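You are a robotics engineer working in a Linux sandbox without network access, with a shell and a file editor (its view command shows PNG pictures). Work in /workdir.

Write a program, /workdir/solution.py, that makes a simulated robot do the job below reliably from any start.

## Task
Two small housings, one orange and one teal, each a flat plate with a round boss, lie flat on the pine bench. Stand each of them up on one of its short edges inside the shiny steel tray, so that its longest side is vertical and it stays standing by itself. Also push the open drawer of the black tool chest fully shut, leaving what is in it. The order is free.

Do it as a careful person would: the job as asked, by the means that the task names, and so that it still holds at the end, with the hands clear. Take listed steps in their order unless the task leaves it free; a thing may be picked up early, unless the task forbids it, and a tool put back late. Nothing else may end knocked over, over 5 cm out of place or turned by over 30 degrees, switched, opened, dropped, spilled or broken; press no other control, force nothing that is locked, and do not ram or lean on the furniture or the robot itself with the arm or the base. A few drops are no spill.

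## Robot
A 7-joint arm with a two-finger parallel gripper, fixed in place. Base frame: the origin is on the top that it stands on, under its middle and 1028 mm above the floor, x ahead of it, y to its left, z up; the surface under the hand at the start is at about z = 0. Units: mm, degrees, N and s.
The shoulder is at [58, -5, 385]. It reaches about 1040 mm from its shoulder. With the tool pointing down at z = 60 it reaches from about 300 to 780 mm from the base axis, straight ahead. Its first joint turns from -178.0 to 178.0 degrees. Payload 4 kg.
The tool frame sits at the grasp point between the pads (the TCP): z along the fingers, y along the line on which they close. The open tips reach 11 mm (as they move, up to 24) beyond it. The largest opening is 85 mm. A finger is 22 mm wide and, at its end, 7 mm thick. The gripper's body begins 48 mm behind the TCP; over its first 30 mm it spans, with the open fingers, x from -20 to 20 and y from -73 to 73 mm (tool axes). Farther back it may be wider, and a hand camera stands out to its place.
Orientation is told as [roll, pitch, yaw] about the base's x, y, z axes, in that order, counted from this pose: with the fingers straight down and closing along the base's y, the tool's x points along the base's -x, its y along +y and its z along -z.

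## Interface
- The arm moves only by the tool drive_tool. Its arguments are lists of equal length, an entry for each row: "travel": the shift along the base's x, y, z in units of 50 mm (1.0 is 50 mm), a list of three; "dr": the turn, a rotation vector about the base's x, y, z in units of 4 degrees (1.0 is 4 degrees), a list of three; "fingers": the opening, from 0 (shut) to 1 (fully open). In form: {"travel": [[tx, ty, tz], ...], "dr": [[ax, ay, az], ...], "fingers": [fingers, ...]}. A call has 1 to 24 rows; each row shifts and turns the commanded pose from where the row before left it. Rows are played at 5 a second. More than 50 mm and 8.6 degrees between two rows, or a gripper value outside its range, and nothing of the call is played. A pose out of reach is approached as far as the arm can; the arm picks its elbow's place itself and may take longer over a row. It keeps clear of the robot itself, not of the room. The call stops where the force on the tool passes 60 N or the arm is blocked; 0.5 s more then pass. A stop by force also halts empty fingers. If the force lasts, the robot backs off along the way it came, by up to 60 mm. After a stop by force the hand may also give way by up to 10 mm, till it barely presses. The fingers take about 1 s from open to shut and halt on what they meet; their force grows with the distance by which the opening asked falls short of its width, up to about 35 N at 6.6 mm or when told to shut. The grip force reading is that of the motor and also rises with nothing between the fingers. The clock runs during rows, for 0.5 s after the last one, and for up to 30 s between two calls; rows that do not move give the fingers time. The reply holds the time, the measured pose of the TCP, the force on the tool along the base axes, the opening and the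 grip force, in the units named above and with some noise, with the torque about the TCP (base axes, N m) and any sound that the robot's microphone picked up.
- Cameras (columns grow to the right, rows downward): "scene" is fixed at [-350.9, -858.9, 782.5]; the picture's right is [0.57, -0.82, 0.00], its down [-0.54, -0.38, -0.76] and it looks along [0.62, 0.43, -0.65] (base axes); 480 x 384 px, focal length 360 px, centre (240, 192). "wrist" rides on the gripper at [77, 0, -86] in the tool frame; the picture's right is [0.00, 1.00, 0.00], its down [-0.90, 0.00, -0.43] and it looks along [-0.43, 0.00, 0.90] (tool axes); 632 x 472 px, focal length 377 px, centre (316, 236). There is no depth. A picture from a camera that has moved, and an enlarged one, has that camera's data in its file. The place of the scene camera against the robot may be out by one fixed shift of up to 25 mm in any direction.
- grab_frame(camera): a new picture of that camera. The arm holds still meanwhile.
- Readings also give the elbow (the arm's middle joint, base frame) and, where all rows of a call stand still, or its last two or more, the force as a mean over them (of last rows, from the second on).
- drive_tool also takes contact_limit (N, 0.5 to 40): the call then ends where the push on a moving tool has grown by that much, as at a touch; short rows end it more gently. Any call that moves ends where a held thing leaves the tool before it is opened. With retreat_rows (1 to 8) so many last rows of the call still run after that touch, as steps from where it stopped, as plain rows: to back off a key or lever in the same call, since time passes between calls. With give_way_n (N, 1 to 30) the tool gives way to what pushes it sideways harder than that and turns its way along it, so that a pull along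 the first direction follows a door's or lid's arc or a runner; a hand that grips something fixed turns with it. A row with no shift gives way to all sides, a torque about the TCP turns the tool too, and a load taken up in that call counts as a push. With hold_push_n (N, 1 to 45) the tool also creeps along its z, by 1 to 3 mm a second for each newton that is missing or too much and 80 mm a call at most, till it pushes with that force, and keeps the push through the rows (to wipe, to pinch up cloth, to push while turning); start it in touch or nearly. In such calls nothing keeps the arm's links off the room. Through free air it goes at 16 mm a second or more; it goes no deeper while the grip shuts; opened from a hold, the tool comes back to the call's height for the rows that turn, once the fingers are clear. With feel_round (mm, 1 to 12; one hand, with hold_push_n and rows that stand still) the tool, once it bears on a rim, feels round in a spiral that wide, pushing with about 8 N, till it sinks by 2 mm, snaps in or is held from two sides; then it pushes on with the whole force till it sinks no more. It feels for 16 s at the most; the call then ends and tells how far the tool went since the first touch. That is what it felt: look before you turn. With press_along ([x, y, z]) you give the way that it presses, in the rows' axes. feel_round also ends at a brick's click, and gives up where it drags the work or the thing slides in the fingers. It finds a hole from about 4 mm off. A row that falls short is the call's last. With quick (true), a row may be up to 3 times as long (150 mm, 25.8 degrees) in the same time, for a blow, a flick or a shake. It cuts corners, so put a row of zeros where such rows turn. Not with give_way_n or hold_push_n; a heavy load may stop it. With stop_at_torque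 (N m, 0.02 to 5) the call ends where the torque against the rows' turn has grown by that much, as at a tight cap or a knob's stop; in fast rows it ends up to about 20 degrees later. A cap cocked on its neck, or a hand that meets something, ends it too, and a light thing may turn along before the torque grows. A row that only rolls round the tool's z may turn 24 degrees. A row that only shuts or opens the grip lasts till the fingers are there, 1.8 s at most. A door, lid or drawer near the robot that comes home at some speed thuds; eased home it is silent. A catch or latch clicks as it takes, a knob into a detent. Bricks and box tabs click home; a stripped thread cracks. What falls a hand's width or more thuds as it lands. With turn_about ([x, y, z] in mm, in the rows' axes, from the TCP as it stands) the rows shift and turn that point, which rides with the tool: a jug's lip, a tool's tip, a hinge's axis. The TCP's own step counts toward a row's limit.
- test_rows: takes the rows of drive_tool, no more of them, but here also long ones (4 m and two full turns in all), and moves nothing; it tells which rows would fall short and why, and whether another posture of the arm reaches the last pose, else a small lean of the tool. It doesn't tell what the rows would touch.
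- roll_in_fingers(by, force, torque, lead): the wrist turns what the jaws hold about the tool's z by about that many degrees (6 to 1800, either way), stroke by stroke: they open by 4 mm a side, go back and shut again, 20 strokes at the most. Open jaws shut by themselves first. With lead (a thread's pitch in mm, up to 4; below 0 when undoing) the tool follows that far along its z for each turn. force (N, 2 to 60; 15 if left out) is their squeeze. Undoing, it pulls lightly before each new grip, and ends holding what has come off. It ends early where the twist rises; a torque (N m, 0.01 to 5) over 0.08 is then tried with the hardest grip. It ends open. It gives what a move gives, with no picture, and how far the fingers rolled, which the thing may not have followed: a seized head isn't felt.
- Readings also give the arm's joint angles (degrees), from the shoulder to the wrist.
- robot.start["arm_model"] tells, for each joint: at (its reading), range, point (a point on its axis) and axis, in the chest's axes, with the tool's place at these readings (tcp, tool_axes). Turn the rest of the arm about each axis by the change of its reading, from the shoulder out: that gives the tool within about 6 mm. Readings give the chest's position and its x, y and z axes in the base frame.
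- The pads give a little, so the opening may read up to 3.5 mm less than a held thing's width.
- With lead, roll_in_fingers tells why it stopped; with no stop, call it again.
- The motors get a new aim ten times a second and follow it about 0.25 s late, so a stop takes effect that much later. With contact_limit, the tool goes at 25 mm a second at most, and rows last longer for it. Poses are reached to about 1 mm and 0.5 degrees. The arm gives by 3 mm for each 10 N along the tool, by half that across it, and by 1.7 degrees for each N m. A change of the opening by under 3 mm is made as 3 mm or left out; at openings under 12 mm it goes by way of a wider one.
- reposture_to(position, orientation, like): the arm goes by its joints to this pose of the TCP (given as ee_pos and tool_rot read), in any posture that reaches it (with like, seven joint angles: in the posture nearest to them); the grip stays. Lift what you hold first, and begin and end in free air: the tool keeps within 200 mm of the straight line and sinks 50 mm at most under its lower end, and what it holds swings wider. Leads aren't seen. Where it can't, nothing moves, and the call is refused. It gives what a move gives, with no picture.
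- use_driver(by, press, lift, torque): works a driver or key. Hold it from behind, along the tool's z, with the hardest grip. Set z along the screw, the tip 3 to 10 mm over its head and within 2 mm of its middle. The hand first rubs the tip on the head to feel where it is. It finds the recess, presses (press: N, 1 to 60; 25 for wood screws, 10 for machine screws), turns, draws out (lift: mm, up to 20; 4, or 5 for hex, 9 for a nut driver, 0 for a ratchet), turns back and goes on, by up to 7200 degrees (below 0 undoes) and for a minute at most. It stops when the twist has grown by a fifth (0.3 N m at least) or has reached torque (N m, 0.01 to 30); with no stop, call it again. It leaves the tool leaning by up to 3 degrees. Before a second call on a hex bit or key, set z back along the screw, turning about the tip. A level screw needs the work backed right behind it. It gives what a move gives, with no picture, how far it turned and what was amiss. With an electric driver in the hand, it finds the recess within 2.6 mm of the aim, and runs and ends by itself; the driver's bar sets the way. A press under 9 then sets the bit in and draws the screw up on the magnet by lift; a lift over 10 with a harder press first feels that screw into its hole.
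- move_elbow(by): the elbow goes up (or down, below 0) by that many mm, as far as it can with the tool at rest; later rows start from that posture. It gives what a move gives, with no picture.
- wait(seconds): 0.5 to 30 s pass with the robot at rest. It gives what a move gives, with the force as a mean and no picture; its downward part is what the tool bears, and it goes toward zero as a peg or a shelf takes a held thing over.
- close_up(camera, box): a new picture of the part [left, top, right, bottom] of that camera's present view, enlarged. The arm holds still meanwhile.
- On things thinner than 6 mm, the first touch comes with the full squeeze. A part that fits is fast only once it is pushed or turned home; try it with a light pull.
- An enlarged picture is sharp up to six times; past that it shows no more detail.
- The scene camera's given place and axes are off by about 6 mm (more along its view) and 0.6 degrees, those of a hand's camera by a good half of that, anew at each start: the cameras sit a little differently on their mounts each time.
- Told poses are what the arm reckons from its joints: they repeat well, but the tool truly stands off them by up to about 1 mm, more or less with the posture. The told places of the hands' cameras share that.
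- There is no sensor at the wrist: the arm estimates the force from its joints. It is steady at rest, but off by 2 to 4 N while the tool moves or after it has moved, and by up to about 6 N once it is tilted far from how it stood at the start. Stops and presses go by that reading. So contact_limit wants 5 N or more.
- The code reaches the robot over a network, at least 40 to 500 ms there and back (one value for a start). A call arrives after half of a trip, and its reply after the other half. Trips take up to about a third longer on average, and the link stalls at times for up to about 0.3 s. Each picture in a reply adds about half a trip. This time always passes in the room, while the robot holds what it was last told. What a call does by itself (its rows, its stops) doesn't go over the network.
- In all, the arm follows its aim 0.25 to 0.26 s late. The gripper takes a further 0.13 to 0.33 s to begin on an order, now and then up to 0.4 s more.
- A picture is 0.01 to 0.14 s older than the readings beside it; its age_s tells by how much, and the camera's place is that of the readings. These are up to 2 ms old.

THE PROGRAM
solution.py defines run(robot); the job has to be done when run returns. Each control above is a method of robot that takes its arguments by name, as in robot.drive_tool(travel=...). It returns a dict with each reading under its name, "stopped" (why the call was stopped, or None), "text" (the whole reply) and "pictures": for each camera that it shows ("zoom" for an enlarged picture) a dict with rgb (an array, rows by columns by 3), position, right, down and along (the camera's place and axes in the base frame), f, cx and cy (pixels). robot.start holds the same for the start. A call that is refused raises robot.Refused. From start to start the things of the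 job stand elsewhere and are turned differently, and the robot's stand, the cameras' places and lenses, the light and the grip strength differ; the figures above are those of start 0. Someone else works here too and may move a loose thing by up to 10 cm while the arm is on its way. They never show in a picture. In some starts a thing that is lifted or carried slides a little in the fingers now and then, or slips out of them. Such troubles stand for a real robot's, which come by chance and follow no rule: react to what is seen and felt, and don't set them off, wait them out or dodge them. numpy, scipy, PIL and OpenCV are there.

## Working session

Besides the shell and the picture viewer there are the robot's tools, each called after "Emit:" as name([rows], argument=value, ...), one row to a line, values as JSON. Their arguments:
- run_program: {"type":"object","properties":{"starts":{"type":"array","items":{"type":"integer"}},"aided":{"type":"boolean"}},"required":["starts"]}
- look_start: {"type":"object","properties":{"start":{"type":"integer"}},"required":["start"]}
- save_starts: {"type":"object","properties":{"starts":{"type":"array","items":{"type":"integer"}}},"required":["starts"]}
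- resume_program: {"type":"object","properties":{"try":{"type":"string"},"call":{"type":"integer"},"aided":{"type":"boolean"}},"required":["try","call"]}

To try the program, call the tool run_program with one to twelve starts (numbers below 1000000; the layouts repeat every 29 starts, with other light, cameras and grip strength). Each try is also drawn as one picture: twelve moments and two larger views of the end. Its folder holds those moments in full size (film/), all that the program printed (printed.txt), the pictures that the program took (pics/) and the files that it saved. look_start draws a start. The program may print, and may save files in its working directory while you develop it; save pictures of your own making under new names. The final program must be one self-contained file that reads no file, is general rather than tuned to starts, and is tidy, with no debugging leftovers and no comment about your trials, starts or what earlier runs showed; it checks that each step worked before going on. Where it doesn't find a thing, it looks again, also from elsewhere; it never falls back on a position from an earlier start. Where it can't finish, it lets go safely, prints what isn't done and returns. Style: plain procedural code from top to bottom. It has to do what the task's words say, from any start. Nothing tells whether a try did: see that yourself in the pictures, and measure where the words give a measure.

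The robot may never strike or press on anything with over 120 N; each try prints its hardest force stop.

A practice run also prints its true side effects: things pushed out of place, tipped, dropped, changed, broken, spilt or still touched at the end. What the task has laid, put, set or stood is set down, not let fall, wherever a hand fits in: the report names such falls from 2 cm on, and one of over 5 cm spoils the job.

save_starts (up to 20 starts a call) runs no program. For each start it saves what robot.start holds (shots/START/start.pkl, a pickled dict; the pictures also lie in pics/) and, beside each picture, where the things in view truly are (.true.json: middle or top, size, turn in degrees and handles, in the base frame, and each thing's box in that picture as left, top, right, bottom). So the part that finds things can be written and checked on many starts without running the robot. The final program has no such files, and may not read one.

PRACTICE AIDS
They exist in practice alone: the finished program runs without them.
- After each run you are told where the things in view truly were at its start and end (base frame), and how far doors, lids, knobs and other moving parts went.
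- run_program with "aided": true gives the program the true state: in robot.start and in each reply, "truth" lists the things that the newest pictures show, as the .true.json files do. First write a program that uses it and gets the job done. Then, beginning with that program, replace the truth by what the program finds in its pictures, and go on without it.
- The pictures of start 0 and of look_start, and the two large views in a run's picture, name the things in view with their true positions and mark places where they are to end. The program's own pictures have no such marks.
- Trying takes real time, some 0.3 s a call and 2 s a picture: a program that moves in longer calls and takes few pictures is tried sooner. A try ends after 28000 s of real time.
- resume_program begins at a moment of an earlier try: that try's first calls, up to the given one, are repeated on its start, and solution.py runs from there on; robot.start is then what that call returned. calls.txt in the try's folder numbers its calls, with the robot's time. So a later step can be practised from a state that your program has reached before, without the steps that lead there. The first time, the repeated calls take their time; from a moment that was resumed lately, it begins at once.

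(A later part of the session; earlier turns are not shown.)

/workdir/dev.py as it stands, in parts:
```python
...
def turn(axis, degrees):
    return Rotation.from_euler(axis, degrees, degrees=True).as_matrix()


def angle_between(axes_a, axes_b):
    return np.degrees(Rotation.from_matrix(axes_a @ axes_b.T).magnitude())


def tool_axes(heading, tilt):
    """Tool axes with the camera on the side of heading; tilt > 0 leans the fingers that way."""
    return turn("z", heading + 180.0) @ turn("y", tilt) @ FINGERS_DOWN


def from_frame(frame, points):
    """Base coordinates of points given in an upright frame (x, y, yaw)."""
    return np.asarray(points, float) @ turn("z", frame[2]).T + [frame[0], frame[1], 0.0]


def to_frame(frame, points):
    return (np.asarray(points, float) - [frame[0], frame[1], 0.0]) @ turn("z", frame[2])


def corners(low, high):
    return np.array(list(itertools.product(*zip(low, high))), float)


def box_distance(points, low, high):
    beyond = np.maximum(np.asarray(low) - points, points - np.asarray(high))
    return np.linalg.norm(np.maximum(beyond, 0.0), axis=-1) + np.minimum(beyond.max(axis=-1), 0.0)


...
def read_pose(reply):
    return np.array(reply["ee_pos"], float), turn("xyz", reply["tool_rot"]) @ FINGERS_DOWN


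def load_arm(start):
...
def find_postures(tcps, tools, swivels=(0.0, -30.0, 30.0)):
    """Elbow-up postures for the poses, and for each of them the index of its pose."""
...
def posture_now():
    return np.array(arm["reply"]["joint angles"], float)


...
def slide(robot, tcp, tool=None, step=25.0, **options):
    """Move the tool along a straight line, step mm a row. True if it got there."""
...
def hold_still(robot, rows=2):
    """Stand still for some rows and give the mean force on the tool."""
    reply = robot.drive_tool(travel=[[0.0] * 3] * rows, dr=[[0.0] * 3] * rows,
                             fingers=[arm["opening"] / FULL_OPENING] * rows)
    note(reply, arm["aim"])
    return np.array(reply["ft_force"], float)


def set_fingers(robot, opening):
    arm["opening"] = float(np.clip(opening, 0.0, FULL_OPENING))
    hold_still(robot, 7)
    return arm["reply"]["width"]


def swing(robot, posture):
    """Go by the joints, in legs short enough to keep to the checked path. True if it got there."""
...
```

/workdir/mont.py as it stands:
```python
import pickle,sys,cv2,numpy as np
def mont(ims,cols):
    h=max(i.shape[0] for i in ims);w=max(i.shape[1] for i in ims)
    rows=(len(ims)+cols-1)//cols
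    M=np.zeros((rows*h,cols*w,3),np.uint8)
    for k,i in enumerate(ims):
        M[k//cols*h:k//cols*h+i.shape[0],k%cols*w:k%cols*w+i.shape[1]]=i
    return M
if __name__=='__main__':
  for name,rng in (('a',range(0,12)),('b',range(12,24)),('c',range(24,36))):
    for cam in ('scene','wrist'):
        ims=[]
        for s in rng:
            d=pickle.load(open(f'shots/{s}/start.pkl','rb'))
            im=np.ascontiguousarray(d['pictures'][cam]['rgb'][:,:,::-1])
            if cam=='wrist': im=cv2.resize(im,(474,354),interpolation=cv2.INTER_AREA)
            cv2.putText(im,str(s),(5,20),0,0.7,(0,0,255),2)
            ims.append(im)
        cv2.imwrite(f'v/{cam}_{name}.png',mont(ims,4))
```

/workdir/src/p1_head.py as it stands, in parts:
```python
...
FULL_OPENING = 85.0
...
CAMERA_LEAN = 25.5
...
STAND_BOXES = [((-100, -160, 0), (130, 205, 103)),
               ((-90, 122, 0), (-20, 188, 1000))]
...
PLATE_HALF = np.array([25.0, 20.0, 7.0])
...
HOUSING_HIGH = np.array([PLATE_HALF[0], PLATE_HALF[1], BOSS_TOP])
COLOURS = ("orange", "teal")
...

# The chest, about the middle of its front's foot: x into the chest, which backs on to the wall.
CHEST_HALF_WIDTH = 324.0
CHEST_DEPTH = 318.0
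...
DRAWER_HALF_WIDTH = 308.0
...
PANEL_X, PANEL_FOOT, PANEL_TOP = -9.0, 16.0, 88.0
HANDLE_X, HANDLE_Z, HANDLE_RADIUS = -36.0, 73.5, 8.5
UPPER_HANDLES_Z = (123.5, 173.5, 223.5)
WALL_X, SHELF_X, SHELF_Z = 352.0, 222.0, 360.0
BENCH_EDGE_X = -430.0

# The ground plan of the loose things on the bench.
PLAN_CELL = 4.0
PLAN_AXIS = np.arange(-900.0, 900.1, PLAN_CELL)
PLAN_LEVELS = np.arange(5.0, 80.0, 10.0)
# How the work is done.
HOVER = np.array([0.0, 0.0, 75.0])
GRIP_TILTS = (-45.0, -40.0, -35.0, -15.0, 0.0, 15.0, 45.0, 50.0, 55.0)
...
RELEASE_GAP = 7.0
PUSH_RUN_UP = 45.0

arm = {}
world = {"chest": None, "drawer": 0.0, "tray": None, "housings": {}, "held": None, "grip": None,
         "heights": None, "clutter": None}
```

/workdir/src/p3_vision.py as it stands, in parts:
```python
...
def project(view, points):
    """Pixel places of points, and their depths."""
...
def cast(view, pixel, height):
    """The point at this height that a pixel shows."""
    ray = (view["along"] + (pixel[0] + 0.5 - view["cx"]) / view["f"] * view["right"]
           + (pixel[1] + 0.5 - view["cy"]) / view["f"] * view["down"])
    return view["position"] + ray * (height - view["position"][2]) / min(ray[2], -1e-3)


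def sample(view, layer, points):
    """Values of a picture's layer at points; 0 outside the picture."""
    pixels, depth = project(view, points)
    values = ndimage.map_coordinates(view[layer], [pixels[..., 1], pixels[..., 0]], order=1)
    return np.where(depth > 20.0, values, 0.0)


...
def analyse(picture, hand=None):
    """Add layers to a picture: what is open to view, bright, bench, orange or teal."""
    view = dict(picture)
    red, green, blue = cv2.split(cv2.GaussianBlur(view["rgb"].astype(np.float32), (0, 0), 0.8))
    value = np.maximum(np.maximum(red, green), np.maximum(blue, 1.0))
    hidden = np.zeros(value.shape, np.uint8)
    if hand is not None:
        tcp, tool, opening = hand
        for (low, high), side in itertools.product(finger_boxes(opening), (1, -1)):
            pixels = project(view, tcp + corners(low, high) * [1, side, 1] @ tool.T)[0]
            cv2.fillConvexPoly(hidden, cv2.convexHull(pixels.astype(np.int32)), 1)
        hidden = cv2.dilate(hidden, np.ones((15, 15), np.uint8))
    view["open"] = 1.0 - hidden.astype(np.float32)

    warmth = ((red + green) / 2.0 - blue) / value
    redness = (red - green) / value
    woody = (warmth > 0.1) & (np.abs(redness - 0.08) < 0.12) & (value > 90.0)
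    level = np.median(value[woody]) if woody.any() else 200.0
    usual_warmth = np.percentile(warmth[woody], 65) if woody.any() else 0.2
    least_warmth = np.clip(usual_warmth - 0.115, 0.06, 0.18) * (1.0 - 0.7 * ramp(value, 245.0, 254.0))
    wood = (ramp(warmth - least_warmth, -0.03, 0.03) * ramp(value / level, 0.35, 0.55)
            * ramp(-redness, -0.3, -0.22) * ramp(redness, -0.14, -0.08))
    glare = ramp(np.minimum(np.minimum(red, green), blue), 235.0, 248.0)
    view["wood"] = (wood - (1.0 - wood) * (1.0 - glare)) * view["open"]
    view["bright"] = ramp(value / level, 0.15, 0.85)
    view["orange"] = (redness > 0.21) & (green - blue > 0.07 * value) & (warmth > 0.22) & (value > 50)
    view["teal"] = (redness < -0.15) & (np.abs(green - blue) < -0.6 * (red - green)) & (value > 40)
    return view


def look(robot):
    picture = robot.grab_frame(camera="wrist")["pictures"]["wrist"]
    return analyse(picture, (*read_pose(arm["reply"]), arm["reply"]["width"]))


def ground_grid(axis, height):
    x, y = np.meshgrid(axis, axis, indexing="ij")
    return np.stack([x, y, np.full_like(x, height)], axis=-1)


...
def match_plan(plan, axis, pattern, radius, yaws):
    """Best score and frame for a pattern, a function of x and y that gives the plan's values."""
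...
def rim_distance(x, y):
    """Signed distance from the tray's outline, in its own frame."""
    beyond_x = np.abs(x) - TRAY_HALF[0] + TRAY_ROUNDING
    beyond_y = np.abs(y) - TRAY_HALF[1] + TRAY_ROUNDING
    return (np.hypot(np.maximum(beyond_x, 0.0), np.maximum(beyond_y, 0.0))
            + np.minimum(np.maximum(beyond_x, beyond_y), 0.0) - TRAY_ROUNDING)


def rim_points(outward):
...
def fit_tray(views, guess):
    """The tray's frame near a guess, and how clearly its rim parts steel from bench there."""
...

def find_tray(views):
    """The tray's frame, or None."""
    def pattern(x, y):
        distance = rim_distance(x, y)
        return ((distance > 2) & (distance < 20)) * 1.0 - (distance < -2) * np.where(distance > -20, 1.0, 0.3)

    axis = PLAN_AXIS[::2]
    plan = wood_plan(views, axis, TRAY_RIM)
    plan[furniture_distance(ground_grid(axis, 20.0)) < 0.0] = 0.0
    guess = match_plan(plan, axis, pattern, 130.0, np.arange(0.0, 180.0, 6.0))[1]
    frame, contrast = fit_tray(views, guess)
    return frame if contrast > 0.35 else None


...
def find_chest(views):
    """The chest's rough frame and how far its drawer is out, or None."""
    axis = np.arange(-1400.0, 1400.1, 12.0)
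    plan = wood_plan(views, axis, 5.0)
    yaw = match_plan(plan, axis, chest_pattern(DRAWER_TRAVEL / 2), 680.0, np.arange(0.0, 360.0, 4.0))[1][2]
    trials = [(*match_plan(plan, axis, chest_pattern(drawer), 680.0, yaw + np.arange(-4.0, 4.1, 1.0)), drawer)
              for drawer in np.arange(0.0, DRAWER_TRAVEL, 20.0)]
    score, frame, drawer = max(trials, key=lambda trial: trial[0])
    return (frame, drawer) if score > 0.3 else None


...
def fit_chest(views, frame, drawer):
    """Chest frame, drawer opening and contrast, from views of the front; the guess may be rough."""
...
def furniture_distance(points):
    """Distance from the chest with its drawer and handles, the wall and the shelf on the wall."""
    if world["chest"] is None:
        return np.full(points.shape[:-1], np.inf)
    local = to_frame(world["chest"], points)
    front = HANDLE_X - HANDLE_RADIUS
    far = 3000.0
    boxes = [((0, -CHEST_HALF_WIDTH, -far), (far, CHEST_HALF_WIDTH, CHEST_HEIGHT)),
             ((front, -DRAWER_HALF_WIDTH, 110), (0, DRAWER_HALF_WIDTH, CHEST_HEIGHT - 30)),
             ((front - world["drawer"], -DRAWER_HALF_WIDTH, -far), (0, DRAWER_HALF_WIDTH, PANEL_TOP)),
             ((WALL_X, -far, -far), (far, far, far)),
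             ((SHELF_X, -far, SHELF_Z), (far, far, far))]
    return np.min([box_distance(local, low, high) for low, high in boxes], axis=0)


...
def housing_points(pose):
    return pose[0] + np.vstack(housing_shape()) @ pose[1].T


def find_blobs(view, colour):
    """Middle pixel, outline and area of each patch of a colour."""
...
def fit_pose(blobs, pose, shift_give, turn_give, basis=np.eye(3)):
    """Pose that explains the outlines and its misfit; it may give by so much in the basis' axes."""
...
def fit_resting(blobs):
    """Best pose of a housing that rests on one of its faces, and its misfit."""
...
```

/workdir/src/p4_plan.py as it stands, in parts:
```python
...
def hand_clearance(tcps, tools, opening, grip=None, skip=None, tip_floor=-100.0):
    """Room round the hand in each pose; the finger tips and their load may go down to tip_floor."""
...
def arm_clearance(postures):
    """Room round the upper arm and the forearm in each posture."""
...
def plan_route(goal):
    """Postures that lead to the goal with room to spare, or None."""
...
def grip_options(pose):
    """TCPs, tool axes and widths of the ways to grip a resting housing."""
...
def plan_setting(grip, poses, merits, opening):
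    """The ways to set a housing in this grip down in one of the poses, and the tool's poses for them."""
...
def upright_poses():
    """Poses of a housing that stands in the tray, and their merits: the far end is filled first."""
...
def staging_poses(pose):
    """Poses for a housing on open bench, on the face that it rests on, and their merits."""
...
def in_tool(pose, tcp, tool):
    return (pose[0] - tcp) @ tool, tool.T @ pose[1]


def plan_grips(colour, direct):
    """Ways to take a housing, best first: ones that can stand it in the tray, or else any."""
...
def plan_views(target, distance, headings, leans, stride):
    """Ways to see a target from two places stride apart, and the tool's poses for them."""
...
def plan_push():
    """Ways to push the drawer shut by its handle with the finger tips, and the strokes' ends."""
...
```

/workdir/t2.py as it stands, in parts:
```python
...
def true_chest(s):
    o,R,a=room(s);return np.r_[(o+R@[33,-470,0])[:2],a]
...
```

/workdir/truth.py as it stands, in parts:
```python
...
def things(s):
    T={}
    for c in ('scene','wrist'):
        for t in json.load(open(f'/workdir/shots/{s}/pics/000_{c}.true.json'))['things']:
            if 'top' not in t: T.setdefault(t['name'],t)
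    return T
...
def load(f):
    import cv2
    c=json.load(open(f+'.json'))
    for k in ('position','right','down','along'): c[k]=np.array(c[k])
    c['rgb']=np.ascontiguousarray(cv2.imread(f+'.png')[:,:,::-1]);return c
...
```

```bash
cd /workdir && cat > src/p3b_track.py <<'EOF'


# ---------------------------------------------------------------- keeping track

def shown_share(views, points):
    return np.max([sample(view, "open", points) for view in views], axis=0).mean()


def track_tray(views):
    """Find the tray anew if the views show its place. False if it is not where they can tell."""
    known = world["tray"]
    if known is not None and shown_share(views, from_frame(known, rim_points(0.0))) < 0.7:
        return False
    frame = find_tray(views, known)
    if frame is not None:
        world["tray"] = frame
    return frame is not None


def housing_blobs(views, colour):
    """Patches of a housing's colour and size on the open bench, each with the spot that it shows."""
    blobs = []
    for view in views:
        for blob in find_blobs(view, colour):
            blob["spot"] = cast(view, blob["middle"], 12.0)
            size = blob["area"] * (project(view, blob["spot"])[1] / view["f"]) ** 2
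            if 400.0 < size < 5000.0 and furniture_distance(blob["spot"]) > 0.0 and np.hypot(*blob["spot"][:2]) < 950.0:
                blobs.append(blob)
    return blobs


def track_housing(views, colour):
    """Find a housing anew; forget it if the views show its place without it."""
    blobs = sorted(housing_blobs(views, colour), key=lambda blob: -blob["area"] * (1 + blob["whole"]))
    trials = []
    while blobs:
        near = [np.linalg.norm(blob["spot"] - blobs[0]["spot"]) < 35.0 for blob in blobs]
        trials.append(fit_resting([blob for blob, is_near in zip(blobs, near) if is_near][:3]))
        blobs = [blob for blob, is_near in zip(blobs, near) if not is_near]
    pose, misfit = min(trials, key=lambda trial: trial[1], default=(None, np.inf))
    report(colour, pose, misfit, sorted(round(t[1], 2) for t in trials)[1:]) #DBG
    known = world["housings"].get(colour)
    if misfit < MISFIT_LIMIT:
        world["housings"][colour] = pose
    elif known is not None and shown_share(views, housing_points(known)) > 0.9:
        del world["housings"][colour]


def map_clutter(views):
    """Carve the free space out of the ground plan: what a view sees the bench through is free."""
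    solid = True
    heights = np.zeros((len(PLAN_AXIS), len(PLAN_AXIS)))
    for level in PLAN_LEVELS:
        grid = ground_grid(PLAN_AXIS, level)
        taken = np.array([sample(view, "taken", grid) for view in views])
        solid = solid & (taken.min(axis=0) > -0.5)
        if level == PLAN_LEVELS[0]:
            solid = ndimage.binary_opening(solid, np.ones((2, 2)), border_value=1)
            seen_taken = solid & ((taken > 0.5).sum(axis=0) > 1)
        heights[solid] = level + 5.0
    if world["heights"] is not None:
        heights = np.where(seen_taken & (world["heights"] == 0), heights, np.minimum(heights, world["heights"]))
    grid = ground_grid(PLAN_AXIS, 5.0)
    if world["tray"] is not None:
        local = to_frame(world["tray"], grid)
        heights[rim_distance(local[..., 0], local[..., 1]) < 16.0] = 0.0
    for middle, axes in world["housings"].values():
        heights[box_distance((grid - middle) @ axes, -PLATE_HALF, HOUSING_HIGH) < 14.0] = 0.0
    heights[np.minimum(furniture_distance(grid), box_distance(grid, *STAND_BOXES[0])) < 14.0] = 0.0
    world["heights"] = heights
    world["clutter"] = np.stack([ndimage.distance_transform_edt(heights < level) * PLAN_CELL - PLAN_CELL / 2
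                                 for level in PLAN_LEVELS], axis=-1).clip(0.0).astype(np.float32)


def observe(views):
    """Bring what is known of the bench up to date. True if the views showed the tray."""
    tray_seen = track_tray(views)
    if tray_seen: report("tray", world["tray"], fit_tray(views, world["tray"])[1]) #DBG
    for colour in COLOURS:
        if colour != world["held"]:
            track_housing(views, colour)
    map_clutter(views)
    return tray_seen


def stands_in_tray(colour):
    pose = world["housings"].get(colour)
    if pose is None or abs(pose[1][2, 0]) < 0.98:
        return False
    local = to_frame(world["tray"], housing_points(pose))
    return rim_distance(local[:, 0], local[:, 1]).max() < -3.0
EOF
cat > src/p5_job.py <<'EOF'


# ---------------------------------------------------------------- getting about

def rise(robot, height):
    """Lift the tool by up to this height, as far as that gains or keeps room."""
    tcp, tool = arm["aim"]
    stops = tcp + np.linspace(0.0, height, 5)[:, None] * [0.0, 0.0, 1.0]
    room = hand_clearance(stops, np.array([tool] * len(stops)), arm["opening"], world["grip"])
    return slide(robot, stops[room >= min(room[0], 20.0)][-1])


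def reach(robot, ways):
    """Go to the start of the best way that there is a route to; give what belongs to it, or None."""
    for _, posture, detail in ways[:5]:
        route = plan_route(posture)
        dbg("route", route and len(route), np.round(posture)) #DBG
        if route is not None and all(swing(robot, waypoint) for waypoint in route):
            return detail
        dbg("  no way", arm["reply"]["stopped"]) #DBG
        rise(robot, 60.0)
    return None


def view_pair(robot, target, distance=330.0, headings=range(0, 360, 20), leans=(0.0, -15.0, 15.0, 30.0)):
    """Two views of a target from places a little apart; none if the arm cannot get there."""
    ways, ends = plan_views(target, distance, headings, leans, 130.0)
    index = reach(robot, ways)
    if index is None:
        return []
    first = look(robot)
    slide(robot, ends[index], step=33.0)
    return [first, look(robot)]


def sweep(robot, bearings):
    """Views straight down from high over the bench, at these bearings round the robot."""
    shoulder = arm["points"][1]
    if abs(bearings[0] - posture_now()[0]) > abs(bearings[-1] - posture_now()[0]):
        bearings = bearings[::-1]
    views = []
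    for bearing in bearings:
        tcp = from_frame((*shoulder[:2], bearing), SWEEP_PLACE)
        postures = find_postures(tcp[None], tool_axes(bearing, CAMERA_LEAN)[None], (0.0,))[0]
        if world["chest"] is None:
            arrived = swing(robot, postures[0])
        else:
            arrived = reach(robot, [(0.0, postures[0], True)])
        if arrived:
            views.append(look(robot))
    return views


def survey(robot):
    """Look over the bench, more widely if something is missing. True if the chest was found."""
    scene = analyse(robot.start["pictures"]["scene"])
    views = []
    for bearings in SWEEPS:
        views += sweep(robot, bearings)
        if world["chest"] is None:
            world["chest"], world["drawer"] = find_chest(views + [scene])
            if world["chest"] is not None: report("chest", world["chest"], world["drawer"]) #DBG
        if world["chest"] is not None:
            observe(views)
            if world["tray"] is not None and len(world["housings"]) + bool(world["held"]) == len(COLOURS):
                break
    return world["chest"] is not None


def inspect(robot, target):
    """Take a close look at a place. True if it showed the tray."""
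    views = view_pair(robot, np.r_[target[:2], 10.0])
    return bool(views) and observe(views)


# ---------------------------------------------------------------- the drawer

def measure_drawer(robot):
    """Look at the chest's front and note where it and its drawer are. True if that worked."""
    chest = world["chest"]
    side = np.sign(to_frame(chest, np.zeros(3))[1])
    target = from_frame(chest, [HANDLE_X - world["drawer"] / 2, side * 240.0, 100.0])
    views = view_pair(robot, target, 360.0, chest[2] - side * np.array([0.0, 15.0, 30.0, 45.0]), (35.0, 45.0, 25.0))
    if not views:
        return False
    frame, drawer, contrast = fit_chest(views, chest, world["drawer"])
    report("chest", frame, drawer, contrast) #DBG
    if contrast < 10.0:
        return False
    world["chest"], world["drawer"] = frame, max(drawer, 0.0)
    return True


def push_drawer(robot):
    """Push the handle with the shut fingers, no harder than it takes, and press the drawer home."""
    set_fingers(robot, 0.0)
    ways, ends = plan_push()
    index = reach(robot, ways)
    if index is None:
        return
    inward, home = turn("z", world["chest"][2])[:, 0], ends[index]
    start = arm["aim"][0]
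    idle = hold_still(robot, 3)
    slide(robot, home - 12.0 * inward, step=5.0, contact_limit=40.0)
    dbg("push", round((arm["aim"][0] - home) @ inward, 1), arm["reply"]["stopped"], np.round((hold_still(robot) - idle) @ turn("z", world["chest"][2]), 1)) #DBG
    for _ in range(16):
        slide(robot, arm["aim"][0] + 2.0 * inward, step=2.5)
        push = (idle - hold_still(robot)) @ inward
        dbg("  ", round((read_pose(arm["reply"])[0] - home) @ inward, 1), round(push, 1), arm["reply"]["stopped"], arm["reply"].get("sound", "")) #DBG
        if push > HOME_PUSH or arm["reply"]["stopped"]:
            break
    world["drawer"] = max((home - read_pose(arm["reply"])[0]) @ inward, 0.0)
    slide(robot, arm["aim"][0] - inward * min(70.0, (arm["aim"][0] - start) @ inward), step=15.0)
    rise(robot, 60.0)
    set_fingers(robot, FULL_OPENING)


def shut_drawer(robot):
    """True once a look shows the drawer flush with the others."""
    pushes = 0
    for _ in range(5):
        if not measure_drawer(robot):
            continue
        if pushes and world["drawer"] < FLUSH:
            return True
        push_drawer(robot)
        pushes += 1
    return False


# ---------------------------------------------------------------- the housings

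def holding(width):
    return world["held"] is not None and width - 5.0 < arm["reply"]["width"] < width + 3.0


def let_go(robot, opening):
    """Open the fingers and lift them clear."""
    set_fingers(robot, opening)
    world["held"] = world["grip"] = None
    slide(robot, arm["aim"][0] + HOVER, step=12.0)


def take(robot, colour):
    """Grip a housing and lift it. Gives the grip's width, or None."""
    plans = plan_grips(colour, True) or plan_grips(colour, False)
    if not plans:
        return None
    set_fingers(robot, FULL_OPENING)
    chosen = reach(robot, plans)
    if chosen is None:
        return None
    tcp, tool, width, gap = chosen
    dbg("take", colour, len(plans), width, gap, round(np.degrees(np.arcsin(tool[2, 0]))), round(plans[0][0], 1)) #DBG
    planned = world["housings"][colour]
    blobs = [blob for blob in housing_blobs([look(robot)], colour)
             if np.linalg.norm(blob["spot"][:2] - planned[0][:2]) < 45.0]
    if not blobs:
        return None
    pose, misfit = fit_pose(blobs[:1], planned, [30.0, 30.0, 0.1], [0.01, 0.01, 40.0])
    report(colour, pose, misfit, "hover") #DBG
    if misfit > MISFIT_LIMIT or np.linalg.norm(pose[0] - planned[0]) > 10.0 or angle_between(pose[1], planned[1]) > 8.0:
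        return None
    tcp = tcp + (pose[0] - planned[0]) / 2.0
    set_fingers(robot, width + 2 * gap)
    slide(robot, tcp + HOVER, tool)
    if not slide(robot, tcp + [0.0, 0.0, 30.0], step=5.0, contact_limit=12.0) or not slide(robot, tcp, step=3.0, contact_limit=10.0):
        dbg("  descent stopped", arm["reply"]["stopped"], np.round(arm["aim"][0] - tcp, 1)) #DBG
        if arm["aim"][0][2] > tcp[2] + 3.0:
            slide(robot, tcp + HOVER, step=12.0)
            return None
    set_fingers(robot, 0.0)
    dbg("  grip", arm["reply"]["width"], arm["reply"]["gripper_force"], arm["reply"]["ft_force"]) #DBG
    world["held"] = colour
    if not holding(width):
        let_go(robot, width + 2 * gap)
        return None
    middle, axes = in_tool(planned, *read_pose(arm["reply"]))
    world["grip"] = (middle * [1.0, 0.0, 1.0] + [0.0, in_tool(planned, *chosen[:2])[0][1], 0.0], axes)
    del world["housings"][colour]
    slide(robot, arm["aim"][0] + HOVER, step=10.0)
    return width


def check_grip(view, width):
    """Measure how the housing sits in the fingers now. False if it is not there."""
    if not holding(width):
        return False
    tcp, tool = read_pose(arm["reply"])
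    expected = (tcp + tool @ world["grip"][0], tool @ world["grip"][1])
    pixel = project(view, expected[0])[0]
    blobs = [blob for blob in find_blobs(view, world["held"]) if np.linalg.norm(blob["middle"] - pixel) < 110.0]
    if blobs:
        blob = max(blobs, key=lambda blob: blob["area"])
        pose, misfit = fit_pose([blob], expected, [6.0, 3.0, 6.0], [0.5, 8.0, 0.5], tool)
        dbg("  in hand", np.round((pose[0] - expected[0]) @ tool, 1), np.round(Rotation.from_matrix(pose[1] @ expected[1].T).as_rotvec(degrees=True) @ tool, 1), round(misfit, 2), arm["reply"]["width"]) #DBG
        report(world["held"], pose, misfit, "held") #DBG
        slid = np.linalg.norm(pose[0] - expected[0]) > 6.0 or angle_between(pose[1], expected[1]) > 4.0
        if misfit < MISFIT_LIMIT and slid:
            middle, axes = in_tool(pose, tcp, tool)
            world["grip"] = (np.array([middle[0], world["grip"][0][1], middle[2]]), axes)
    return True


def touch_down(robot, tcp):
    """Lower the held housing till the ground bears it. True if that was at the expected height."""
    if not slide(robot, tcp + [0.0, 0.0, 14.0], step=5.0, contact_limit=10.0):
        dbg("  early stop", arm["reply"]["stopped"], np.round(arm["aim"][0] - tcp, 1)) #DBG
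        return False
    idle = hold_still(robot, 3)
    slide(robot, tcp - [0.0, 0.0, 12.0], step=1.2, contact_limit=6.0)
    dbg("  touch", arm["reply"]["stopped"], np.round(arm["aim"][0] - tcp, 1), np.round(arm["reply"]["ft_force"] - idle, 1), np.round(hold_still(robot, 3) - idle, 1), arm["reply"]["width"]) #DBG
    return arm["aim"][0][2] < tcp[2] + 10.0


def set_down(robot, width, poses):
    """Carry the held housing to the best of the poses and leave it there. True if that worked."""
    opening = width + 2 * RELEASE_GAP
    grip = world["grip"]
    ways, tcps, tools = plan_setting(grip, *poses, opening)
    index = reach(robot, ways)
    if index is None or not check_grip(look(robot), width):
        return False
    goal = (tcps[index] + tools[index] @ grip[0], tools[index] @ grip[1])
    dbg("set", np.round(to_frame(world["tray"], goal[0])), round(np.degrees(np.arcsin(tools[index][2, 0]))), round(ways[0][0], 1)) #DBG
    if world["grip"] is not grip:
        return False
    if not touch_down(robot, tcps[index]):
        slide(robot, tcps[index] + HOVER, step=12.0)
        return False
    world["housings"][world["held"]] = goal
    let_go(robot, opening)
    return True


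def stand_housing(robot, colour):
    """One go at a housing: stand it in the tray, or lay it where it can be taken better."""
    inspect(robot, world["housings"][colour][0])
    if colour not in world["housings"] or stands_in_tray(colour):
        return
    before = world["housings"][colour]
    width = take(robot, colour)
    if width is None:
        return
    for attempt in range(6):
        if not check_grip(look(robot), width):
            break
        upright = attempt < 4 and plan_setting(world["grip"], *upright_poses(), width + 2 * RELEASE_GAP)[0]
        if upright:
            inspect(robot, world["tray"])
        if set_down(robot, width, upright_poses() if upright else staging_poses(before)):
            return
    if not holding(width):
        world["held"] = world["grip"] = None


def run(robot):
    dbg_start(robot) #DBG
    load_arm(robot.start)
    tcp = arm["aim"][0]
    slide(robot, np.r_[tcp[:2], SWEEP_PLACE[2]], step=35.0)
    if not survey(robot):
        print("Nothing is done: the tool chest was not found.")
        return
    drawer_shut = shut_drawer(robot)
    for _ in range(8):
        todo = [colour for colour in COLOURS if not stands_in_tray(colour)]
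        if not todo:
            break
        if todo[0] not in world["housings"]:
            survey(robot)
            continue
        stand_housing(robot, todo[0])
        set_fingers(robot, FULL_OPENING)
        inspect(robot, world["tray"])
    print("drawer", drawer_shut, [stands_in_tray(colour) for colour in COLOURS], arm["reply"]["t"])
EOF
cat > src/p6_debug.py <<'EOF'
DBG = {"truth": {}} #DBG
def dbg(*a): print(f"{arm['reply']['t']:.0f}", *a) #DBG
def dbg_truth(reply): #DBG
    for t in reply.get("truth") or []: #DBG
        if "top" not in t: DBG["truth"][t["name"]] = t #DBG
def dbg_start(robot): #DBG
    np.set_printoptions(suppress=True, linewidth=200) #DBG
    dbg_truth(robot.start) #DBG
def report(name, pose, *rest): #DBG
    T = DBG["truth"]; rest = [round(float(r), 2) if isinstance(r, float) else r for r in rest] #DBG
    if pose is None: return #DBG
    if name in COLOURS: #DBG
        t = T.get(name + " printed housing"); kind = ["stand", "edge", "flat"][int(np.abs(pose[1][2]).argmax())] + ("-down" if pose[1][2, 2] < -0.9 else "") #DBG
        c = pose[0] + 3 * pose[1][:, 2] #DBG
        if t: dbg(name, kind, "err", np.round(c - t["centre"], 1), round((np.degrees(np.arctan2(pose[1][1, 0], pose[1][0, 0])) - t["yaw"] + 90) % 180 - 90, 1), "tilt", t["tilt"], round(np.degrees(np.arccos(pose[1][2, 2])), 1), *rest) #DBG
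        else: dbg(name, kind, np.round(c), *rest) #DBG
    elif name == "tray": #DBG
        t = T.get("screw tray") #DBG
        dbg(name, *(("err", np.round(pose[:2] - t["centre"][:2], 1), round((pose[2] - t["yaw"] + 90) % 180 - 90, 1)) if t else (np.round(pose),)), *rest) #DBG
    else: #DBG
        t = T.get("tool chest tape drawer") #DBG
        if t: #DBG
            h = from_frame(pose, [HANDLE_X - rest[0], 0, HANDLE_Z]) #DBG
            dbg(name, "err", np.round((h - t["handles"][0]) @ turn("z", pose[2]), 1), round((pose[2] - np.degrees(np.arctan2(-t["axis"][1], -t["axis"][0])) + 180) % 360 - 180, 1), "now", t["now"], *rest) #DBG
        else: dbg(name, np.round(pose), *rest) #DBG
EOF
python - <<'EOF'
p='/workdir/src/p1_head.py'
s=open(p).read()
s=s.replace('''HOVER = np''','''SWEEP_PLACE = (400.0, 0.0, 460.0)
SWEEPS = ((-72.0, -36.0, 0.0, 36.0, 72.0), (-105.0, -54.0, -18.0, 18.0, 54.0, 105.0))
MISFIT_LIMIT = 2.0
HOVER = np''')
s=s.replace('''PUSH_RUN_UP = 45.0
''','''PUSH_RUN_UP = 45.0
HOME_PUSH = 42.0
FLUSH = 6.0
''')
open(p,'w').write(s)
p='/workdir/src/p3_vision.py'
s=open(p).read()
s=s.replace('''    view["bright"] =''','''    view["taken"] = np.where(view["wood"] < -0.3, 1.0, -1.0).astype(np.float32) * view["open"]
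    view["bright"] =''')
s=s.replace('''    picture = robot.grab_frame(camera="wrist")["pictures"]["wrist"]
    return analyse(picture, (''','''    reply = robot.grab_frame(camera="wrist")
    dbg_truth(reply) #DBG
    return analyse(reply["pictures"]["wrist"], (''')
s=s.replace('''def find_tray(views):
    """The tray's frame, or None."""''','''def find_tray(views, known):
    """The tray's frame, or None; it is sought round its known place, if there is one."""''')
s=s.replace('''    guess = match_plan(plan, axis, pattern, 130.0''','''    if known is not None:
        plan[np.linalg.norm(to_frame(known, ground_grid(axis, 0.0)), axis=-1) > 250.0] = 0.0
    guess = match_plan(plan, axis, pattern, 130.0''')
s=s.replace('''    return (frame, drawer) if score > 0.3 else None''','''    return (frame, drawer) if score > 0.3 else (None, 0.0)''')
s=s.replace("how far its drawer is out, or None.","how far its drawer is out; no frame if it does not show.")
open(p,'w').write(s)
EOF
cat > build.sh <<'EOF'
cat src/p1_head.py src/p2_arm.py src/p3_vision.py src/p3b_track.py src/p4_plan.py src/p5_job.py src/p6_debug.py > dev.py
if [ "$1" = final ]; then grep -v '#DBG' dev.py > solution.py; else cp dev.py solution.py; fi
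EOF
sh build.sh
cat > t4.py <<'EOF'
from t2 import *
import sys
np.set_printoptions(suppress=True,linewidth=200)
def setup(s):
    st=pickle.load(open(f'shots/{s}/start.pkl','rb')); S.load_arm(st)
    o,R,a=room(s);T=things(s)
    S.world.update(chest=true_chest(s),drawer=120.,tray=np.r_[o[:2],a],housings={},held=None,grip=None)
    for c in S.COLOURS:
        t=T.get(c+' printed housing') or things(s+29 if s+29<40 else s).get(c+' printed housing')
        if t: S.world['housings'][c]=(np.r_[t['centre'][:2],7.],S.turn('z',t['yaw']))
    g=S.ground_grid(S.PLAN_AXIS,5.);h=np.zeros(g.shape[:2])
    for n,t in T.items():
        if n in('tape measure','pliers'):
            l=S.to_frame((*t['centre'][:2],t['yaw']),g);h[(abs(l[...,0])<t['size'][0]/2+3)&(abs(l[...,1])<t['size'][1]/2+3)]=t['size'][2]+10
    S.world['heights']=h
    S.world['clutter']=np.stack([S.ndimage.distance_transform_edt(h<level)*4-2 for level in S.PLAN_LEVELS],-1).clip(0).astype(np.float32)
    return st,o,R
if __name__=='__main__':
  for s in range(29):
    st,o,R=setup(s)
    tcp,tool=S.arm['aim']
    up=np.array([tcp+[0,0,z] for z in np.linspace(0,460-tcp[2],5)])
    rc=S.hand_clearance(up,np.array([tool]*5),85.)
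    t=time.time();w,e=S.plan_push();tp=time.time()-t
    out=f"{s} start {np.round((tcp-o)@R)} rise {rc.min():.0f} push {len(w)} {w and round(w[0][0])}"
    S.world['drawer']=0.
    for c in list(S.world['housings']):
        t=time.time();p=S.plan_grips(c,True)
        out+=f" | {c} {len(p)} "+(f"{p[0][0]:.0f} t{np.degrees(np.arcsin(p[0][2][1][2,0])):.0f} g{p[0][2][3]:.0f}" if p else f"any {len(S.plan_grips(c,False))}")+f" {time.time()-t:.1f}s"
    print(out,flush=True)
EOF
python t4.py
```

```text
0 start [209. 101. 266.] rise -24 push 162 20 | orange 0 any 4 0.6s | teal 12 72 t55 g11 2.1s
1 start [164. 272. 331.] rise 11 push 179 21 | orange 12 72 t55 g11 2.0s | teal 16 65 t45 g11 1.9s
2 start [110. -72. 347.] rise -4 push 140 24 | orange 10 59 t50 g11 1.4s | teal 2 47 t-35 g11 0.6s
3 start [168.  73. 293.] rise 17 push 162 20 | orange 2 59 t-35 g11 0.8s | teal 22 72 t55 g11 2.1s
4 start [-68.   7. 338.] rise 119 push 178 19 | orange 0 any 40 1.1s | teal 24 73 t55 g11 2.1s
5 start [-87. -81. 337.] rise 76 push 183 21 | orange 1 52 t55 g6 0.6s | teal 0 any 50 1.3s
6 start [-231. -176.  333.] rise 145 push 173 21 | orange 0 any 44 1.3s | teal 12 73 t55 g11 1.7s
7 start [120.  41. 270.] rise 47 push 169 24 | orange 2 55 t-35 g11 0.3s | teal 10 62 t-35 g11 1.4s
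8 start [ 91.  36. 275.] rise 84 push 155 24 | orange 2 57 t-35 g11 0.8s | teal 12 59 t55 g11 1.5s
9 start [130. 114. 365.] rise 45 push 154 24 | orange 16 72 t55 g11 1.8s | teal 12 63 t-40 g11 1.9s
10 start [-423.  -10.  318.] rise 303 push 178 21 | orange 24 73 t55 g11 2.2s | teal 0 any 44 1.3s
11 start [164. 198. 339.] rise 11 push 183 22 | orange 4 50 t-35 g11 1.2s | teal 6 55 t-35 g11 1.4s
12 start [-113. -142.  371.] rise 62 push 173 21 | orange 0 any 56 1.6s | teal 24 72 t55 g11 2.2s
13 start [ 14.  49. 354.] rise 107 push 162 20 | orange 4 64 t45 g11 1.2s | teal 0 any 26 1.3s
14 start [110. 151. 371.] rise 65 push 176 22 | orange 0 any 44 1.5s | teal 0 any 32 0.9s
15 start [-264.  -62.  344.] rise 216 push 183 21 | orange 8 69 t55 g11 1.4s | teal 12 71 t55 g11 2.1s
16 start [ 72.  61. 351.] rise 103 push 173 23 | orange 0 any 2 0.2s | teal 0 any 14 1.0s
17 start [-457.   21.  281.] rise 282 push 143 20 | orange 14 73 t55 g11 2.2s | teal 24 72 t55 g11 2.3s
18 start [-231. -138.  330.] rise 154 push 183 21 | orange 12 72 t55 g11 1.8s | teal 12 73 t55 g11 1.9s
19 start [-365. -120.  354.] rise 290 push 173 22 | orange 12 71 t55 g11 1.9s | teal 2 56 t-35 g11 0.8s
20 start [-409. -127.  355.] rise 316 push 173 22 | orange 12 63 t-40 g11 1.8s | teal 14 71 t55 g11 2.1s
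21 start [ 69. 165. 371.] rise 105 push 182 22 | orange 0 any 42 1.2s | teal 4 60 t-35 g11 1.0s
22 start [-378.  -71.  270.] rise 258 push 177 21 | orange 12 67 t55 g11 2.0s | teal 12 71 t55 g11 2.1s
23 start [-217.   12.  282.] rise 197 push 143 20 | orange 20 71 t55 g11 2.4s | teal 12 71 t55 g11 2.0s
24 start [-281.  -99.  302.] rise 208 push 180 22 | orange 6 64 t45 g11 1.0s | teal 0 any 32 1.1s
25 start [ 89. -48. 277.] rise 18 push 154 24 | orange 10 70 t55 g11 1.3s | teal 12 71 t55 g11 2.2s
26 start [ 38. -86. 330.] rise 4 push 169 20 | orange 0 any 0 0.2s | teal 12 71 t55 g11 2.0s
27 start [-154. -122.  363.] rise 106 push 176 20 | orange 16 71 t55 g11 2.2s | teal 14 71 t55 g11 1.9s
28 start [111.  56. 314.] rise 64 push 169 23 | orange 12 65 t55 g11 1.7s | teal 6 62 t50 g11 1.3s
```

```bash
cd /workdir && cat > t5.py <<'EOF'
from t4 import *
for s,c in ((0,'orange'),(4,'orange'),(5,'teal'),(6,'orange'),(10,'teal'),(12,'orange'),(13,'teal'),(14,'orange'),(14,'teal'),(16,'orange'),(16,'teal'),(21,'orange'),(24,'teal'),(26,'orange')):
    st,o,R=setup(s);S.world['drawer']=0.
    pose=S.world['housings'][c];a=room(s)[2]
    print(s,c,'room',np.round((pose[0]-o)@R)[:2],'yaw',round(np.degrees(np.arctan2(pose[1][1,0],pose[1][0,0]))-a)%180,'base',np.round(pose[0][:2]),end=' :')
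    for tcp,tool,w in S.grip_options(pose):
        t=round(np.degrees(np.arcsin(tool[2,0])))
        if w!=40 or t not in(-35,0,45): continue
        h=S.hand_clearance(tcp[None],tool[None],52.,skip=c)[0]
        q,_=S.find_postures(tcp[None],tool[None])
        print(f" t{t} h{h:.0f} q{len(q)} a{S.arm_clearance(q).max() if len(q) else 0:.0f}",end=';')
    print()
EOF
python t5.py
```

```text
0 orange room [185. 278.] yaw 174 base [ 455. -132.] : t-35 h-44 q4 a-88; t0 h8 q5 a-2; t45 h32 q0 a0; t-35 h31 q0 a0; t0 h8 q4 a-2; t45 h-86 q3 a-111;
4 orange room [-126.   89.] yaw 83 base [ 400. -124.] : t-35 h12 q0 a0; t0 h1 q4 a131; t45 h-3 q4 a68; t-35 h-1 q4 a74; t0 h1 q4 a131; t45 h14 q0 a0;
5 teal room [ 96. 209.] yaw 163 base [436. 152.] : t-35 h39 q0 a0; t0 h50 q4 a84; t45 h11 q3 a-25; t-35 h31 q5 a-31; t0 h50 q5 a85; t45 h32 q0 a0;
6 orange room [ 83. 271.] yaw 142 base [348. 222.] : t-35 h36 q4 a-11; t0 h50 q4 a97; t45 h32 q0 a0; t-35 h39 q0 a0; t0 h50 q4 a97; t45 h32 q4 a-9;
10 teal room [ 22. 347.] yaw 4 base [322. 163.] : t-35 h26 q0 a0; t0 h50 q4 a112; t45 h32 q4 a-14; t-35 h39 q5 a-1; t0 h50 q4 a112; t45 h-6 q0 a0;
12 orange room [ 80. 299.] yaw 10 base [326. 240.] : t-35 h31 q5 a-41; t0 h50 q4 a99; t45 h21 q0 a0; t-35 h17 q0 a0; t0 h50 q4 a100; t45 h21 q4 a-46;
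13 teal room [106. 321.] yaw 3 base [376. -89.] : t-35 h31 q5 a-68; t0 h50 q4 a74; t45 h12 q0 a0; t-35 h39 q0 a0; t0 h50 q4 a74; t45 h-8 q4 a-64;
14 orange room [ 68. 309.] yaw 161 base [310. 168.] : t-35 h23 q5 a-26; t0 h50 q4 a110; t45 h-34 q0 a0; t-35 h5 q0 a0; t0 h50 q4 a110; t45 h32 q4 a-36;
14 teal room [-124.   -8.] yaw 87 base [ 399. -192.] : t-35 h-3 q0 a0; t0 h-3 q5 a114; t45 h-3 q3 a48; t-35 h-3 q4 a46; t0 h-3 q5 a114; t45 h-3 q0 a0;
16 orange room [241.  65.] yaw 69 base [605. 188.] : t-35 h-22 q5 a-43; t0 h-17 q5 a-47; t45 h-3 q6 a-48; t-35 h-3 q5 a-58; t0 h-17 q5 a-47; t45 h-62 q5 a-86;
16 teal room [-22. 128.] yaw 119 base [375.  47.] : t-35 h-1 q5 a31; t0 h20 q4 a124; t45 h26 q0 a0; t-35 h37 q0 a0; t0 h20 q4 a124; t45 h-3 q4 a-9;
21 orange room [132. 316.] yaw 9 base [386. 253.] : t-35 h25 q0 a0; t0 h50 q5 a49; t45 h-32 q3 a-57; t-35 h10 q4 a-58; t0 h50 q5 a49; t45 h32 q0 a0;
24 teal room [-136.  100.] yaw 90 base [ 184. -260.] : t-35 h-3 q5 a67; t0 h17 q4 a131; t45 h2 q0 a0; t-35 h3 q0 a0; t0 h17 q4 a131; t45 h-3 q4 a51;
26 orange room [208.  86.] yaw 164 base [532. 144.] : t-35 h-3 q4 a128; t0 h-1 q4 a-23; t45 h-101 q0 a0; t-35 h-61 q4 a-82; t0 h-1 q5 a-22; t45 h-3 q4 a102;
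```

```bash
cd /workdir && cat > t6.py <<'EOF'
from t2 import *
ims=[]
for s in (0,3,13,4,1,7):
    c=load(f'shots/{s}/pics/000_scene');tc=true_chest(s);im=np.ascontiguousarray(c['rgb'][:,:,::-1])
    im=cv2.resize(im,None,fx=2,fy=2,interpolation=cv2.INTER_CUBIC)
    def box(lo,hi,col):
        P=S.corners(lo,hi);px=S.project(c,S.from_frame(tc,P))[0]*2+.5
        for i in range(8):
            for j in range(i):
                if (P[i]!=P[j]).sum()==1: cv2.line(im,tuple(map(int,px[i])),tuple(map(int,px[j])),col,1)
    box((222,630,360),(352,1200,400),(0,0,255));box((0,-324,0),(318,324,375),(0,255,0))
    ims.append(im[:400,200:840])
cv2.imwrite('v/a.png',mont(ims,2))
EOF
python t6.py
```

```text
(no output)
```

View /workdir/v/a.png

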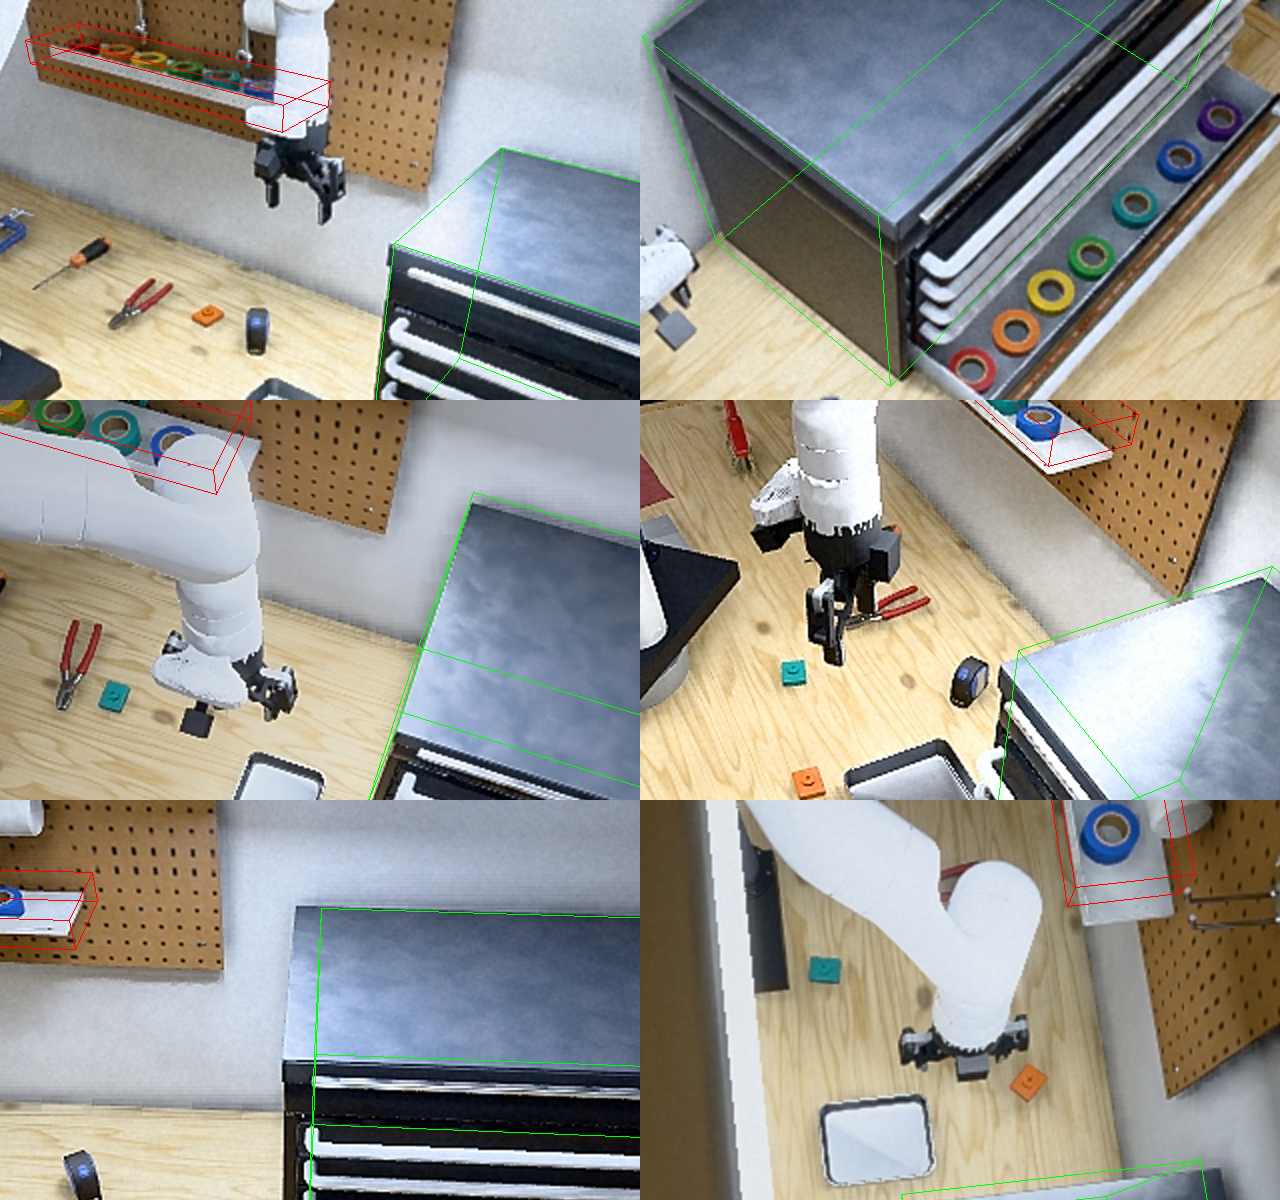

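```bash
cd /workdir && python - <<'EOF'
p='/workdir/src/p1_head.py'
s=open(p).read()
s=s.replace('''WALL_X, SHELF_X, SHELF_Z = 352.0, 222.0, 360.0
BENCH_EDGE_X = -430.0
''','''WALL_X = 352.0
WALL_CORNERS = [(WALL_X, -3000, -3000), (332, 380, 270), (222, 615, 360), (240, 380, 480)]
''')
s=s.replace("which backs on to the wall.","which backs on to the wall.\n# The wall, its pegboard, the shelf and the hooks fill all that lies beyond their nearest corners.")
open(p,'w').write(s)
p='/workdir/src/p3_vision.py'
s=open(p).read()
s=s.replace('''(0, DRAWER_HALF_WIDTH, PANEL_TOP)),
             ((WALL_X, -far, -far), (far, far, far)),
             ((SHELF_X, -far, SHELF_Z), (far, far, far))]
''','''(0, DRAWER_HALF_WIDTH, PANEL_TOP))]
    boxes += [(corner, (far, far, far)) for corner in WALL_CORNERS]
''')
s=s.replace("the wall and the shelf on the wall.","and from the wall with what hangs on it.")
open(p,'w').write(s)
p='/workdir/src/p5_job.py'
s=open(p).read()
s=s.replace('''    tcp = arm["aim"][0]
    slide(robot, np.r_[tcp[:2], SWEEP_PLACE[2]], step=35.0)
''','''    outward = (arm["aim"][0] - arm["points"][1])[:2]
    outward *= min(1.0, SWEEP_PLACE[0] / np.linalg.norm(outward))
    slide(robot, np.r_[arm["points"][1][:2] + outward, SWEEP_PLACE[2]], step=35.0)
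''')
open(p,'w').write(s)
EOF
sh build.sh; python t4.py | cut -d' ' -f1,5- | grep any
```

```text
0 266.] rise -6 push 162 20 | orange 0 any 4 0.6s | teal 12 72 t55 g11 2.4s
4  7. 338.] rise 119 push 178 19 | orange 0 any 40 1.2s | teal 24 73 t55 g11 2.5s
5 337.] rise 76 push 183 21 | orange 1 52 t55 g6 0.8s | teal 0 any 50 1.4s
6  333.] rise 145 push 173 21 | orange 0 any 44 1.5s | teal 12 73 t55 g11 2.0s
10 -10.  318.] rise 303 push 178 21 | orange 24 73 t55 g11 2.6s | teal 0 any 44 1.5s
12  371.] rise 62 push 173 21 | orange 0 any 56 1.5s | teal 24 72 t55 g11 2.4s
13  49. 354.] rise 107 push 162 20 | orange 4 64 t45 g11 1.3s | teal 0 any 26 1.3s
14 371.] rise 65 push 176 22 | orange 0 any 44 1.4s | teal 0 any 32 0.8s
16  61. 351.] rise 111 push 173 23 | orange 0 any 6 0.7s | teal 0 any 14 1.0s
21 165. 371.] rise 105 push 182 22 | orange 0 any 42 1.1s | teal 4 60 t-35 g11 1.0s
24 -99.  302.] rise 208 push 180 22 | orange 6 64 t45 g11 1.1s | teal 0 any 32 1.0s
26 -86. 330.] rise 4 push 169 20 | orange 0 any 4 0.5s | teal 12 71 t55 g11 1.9s
```

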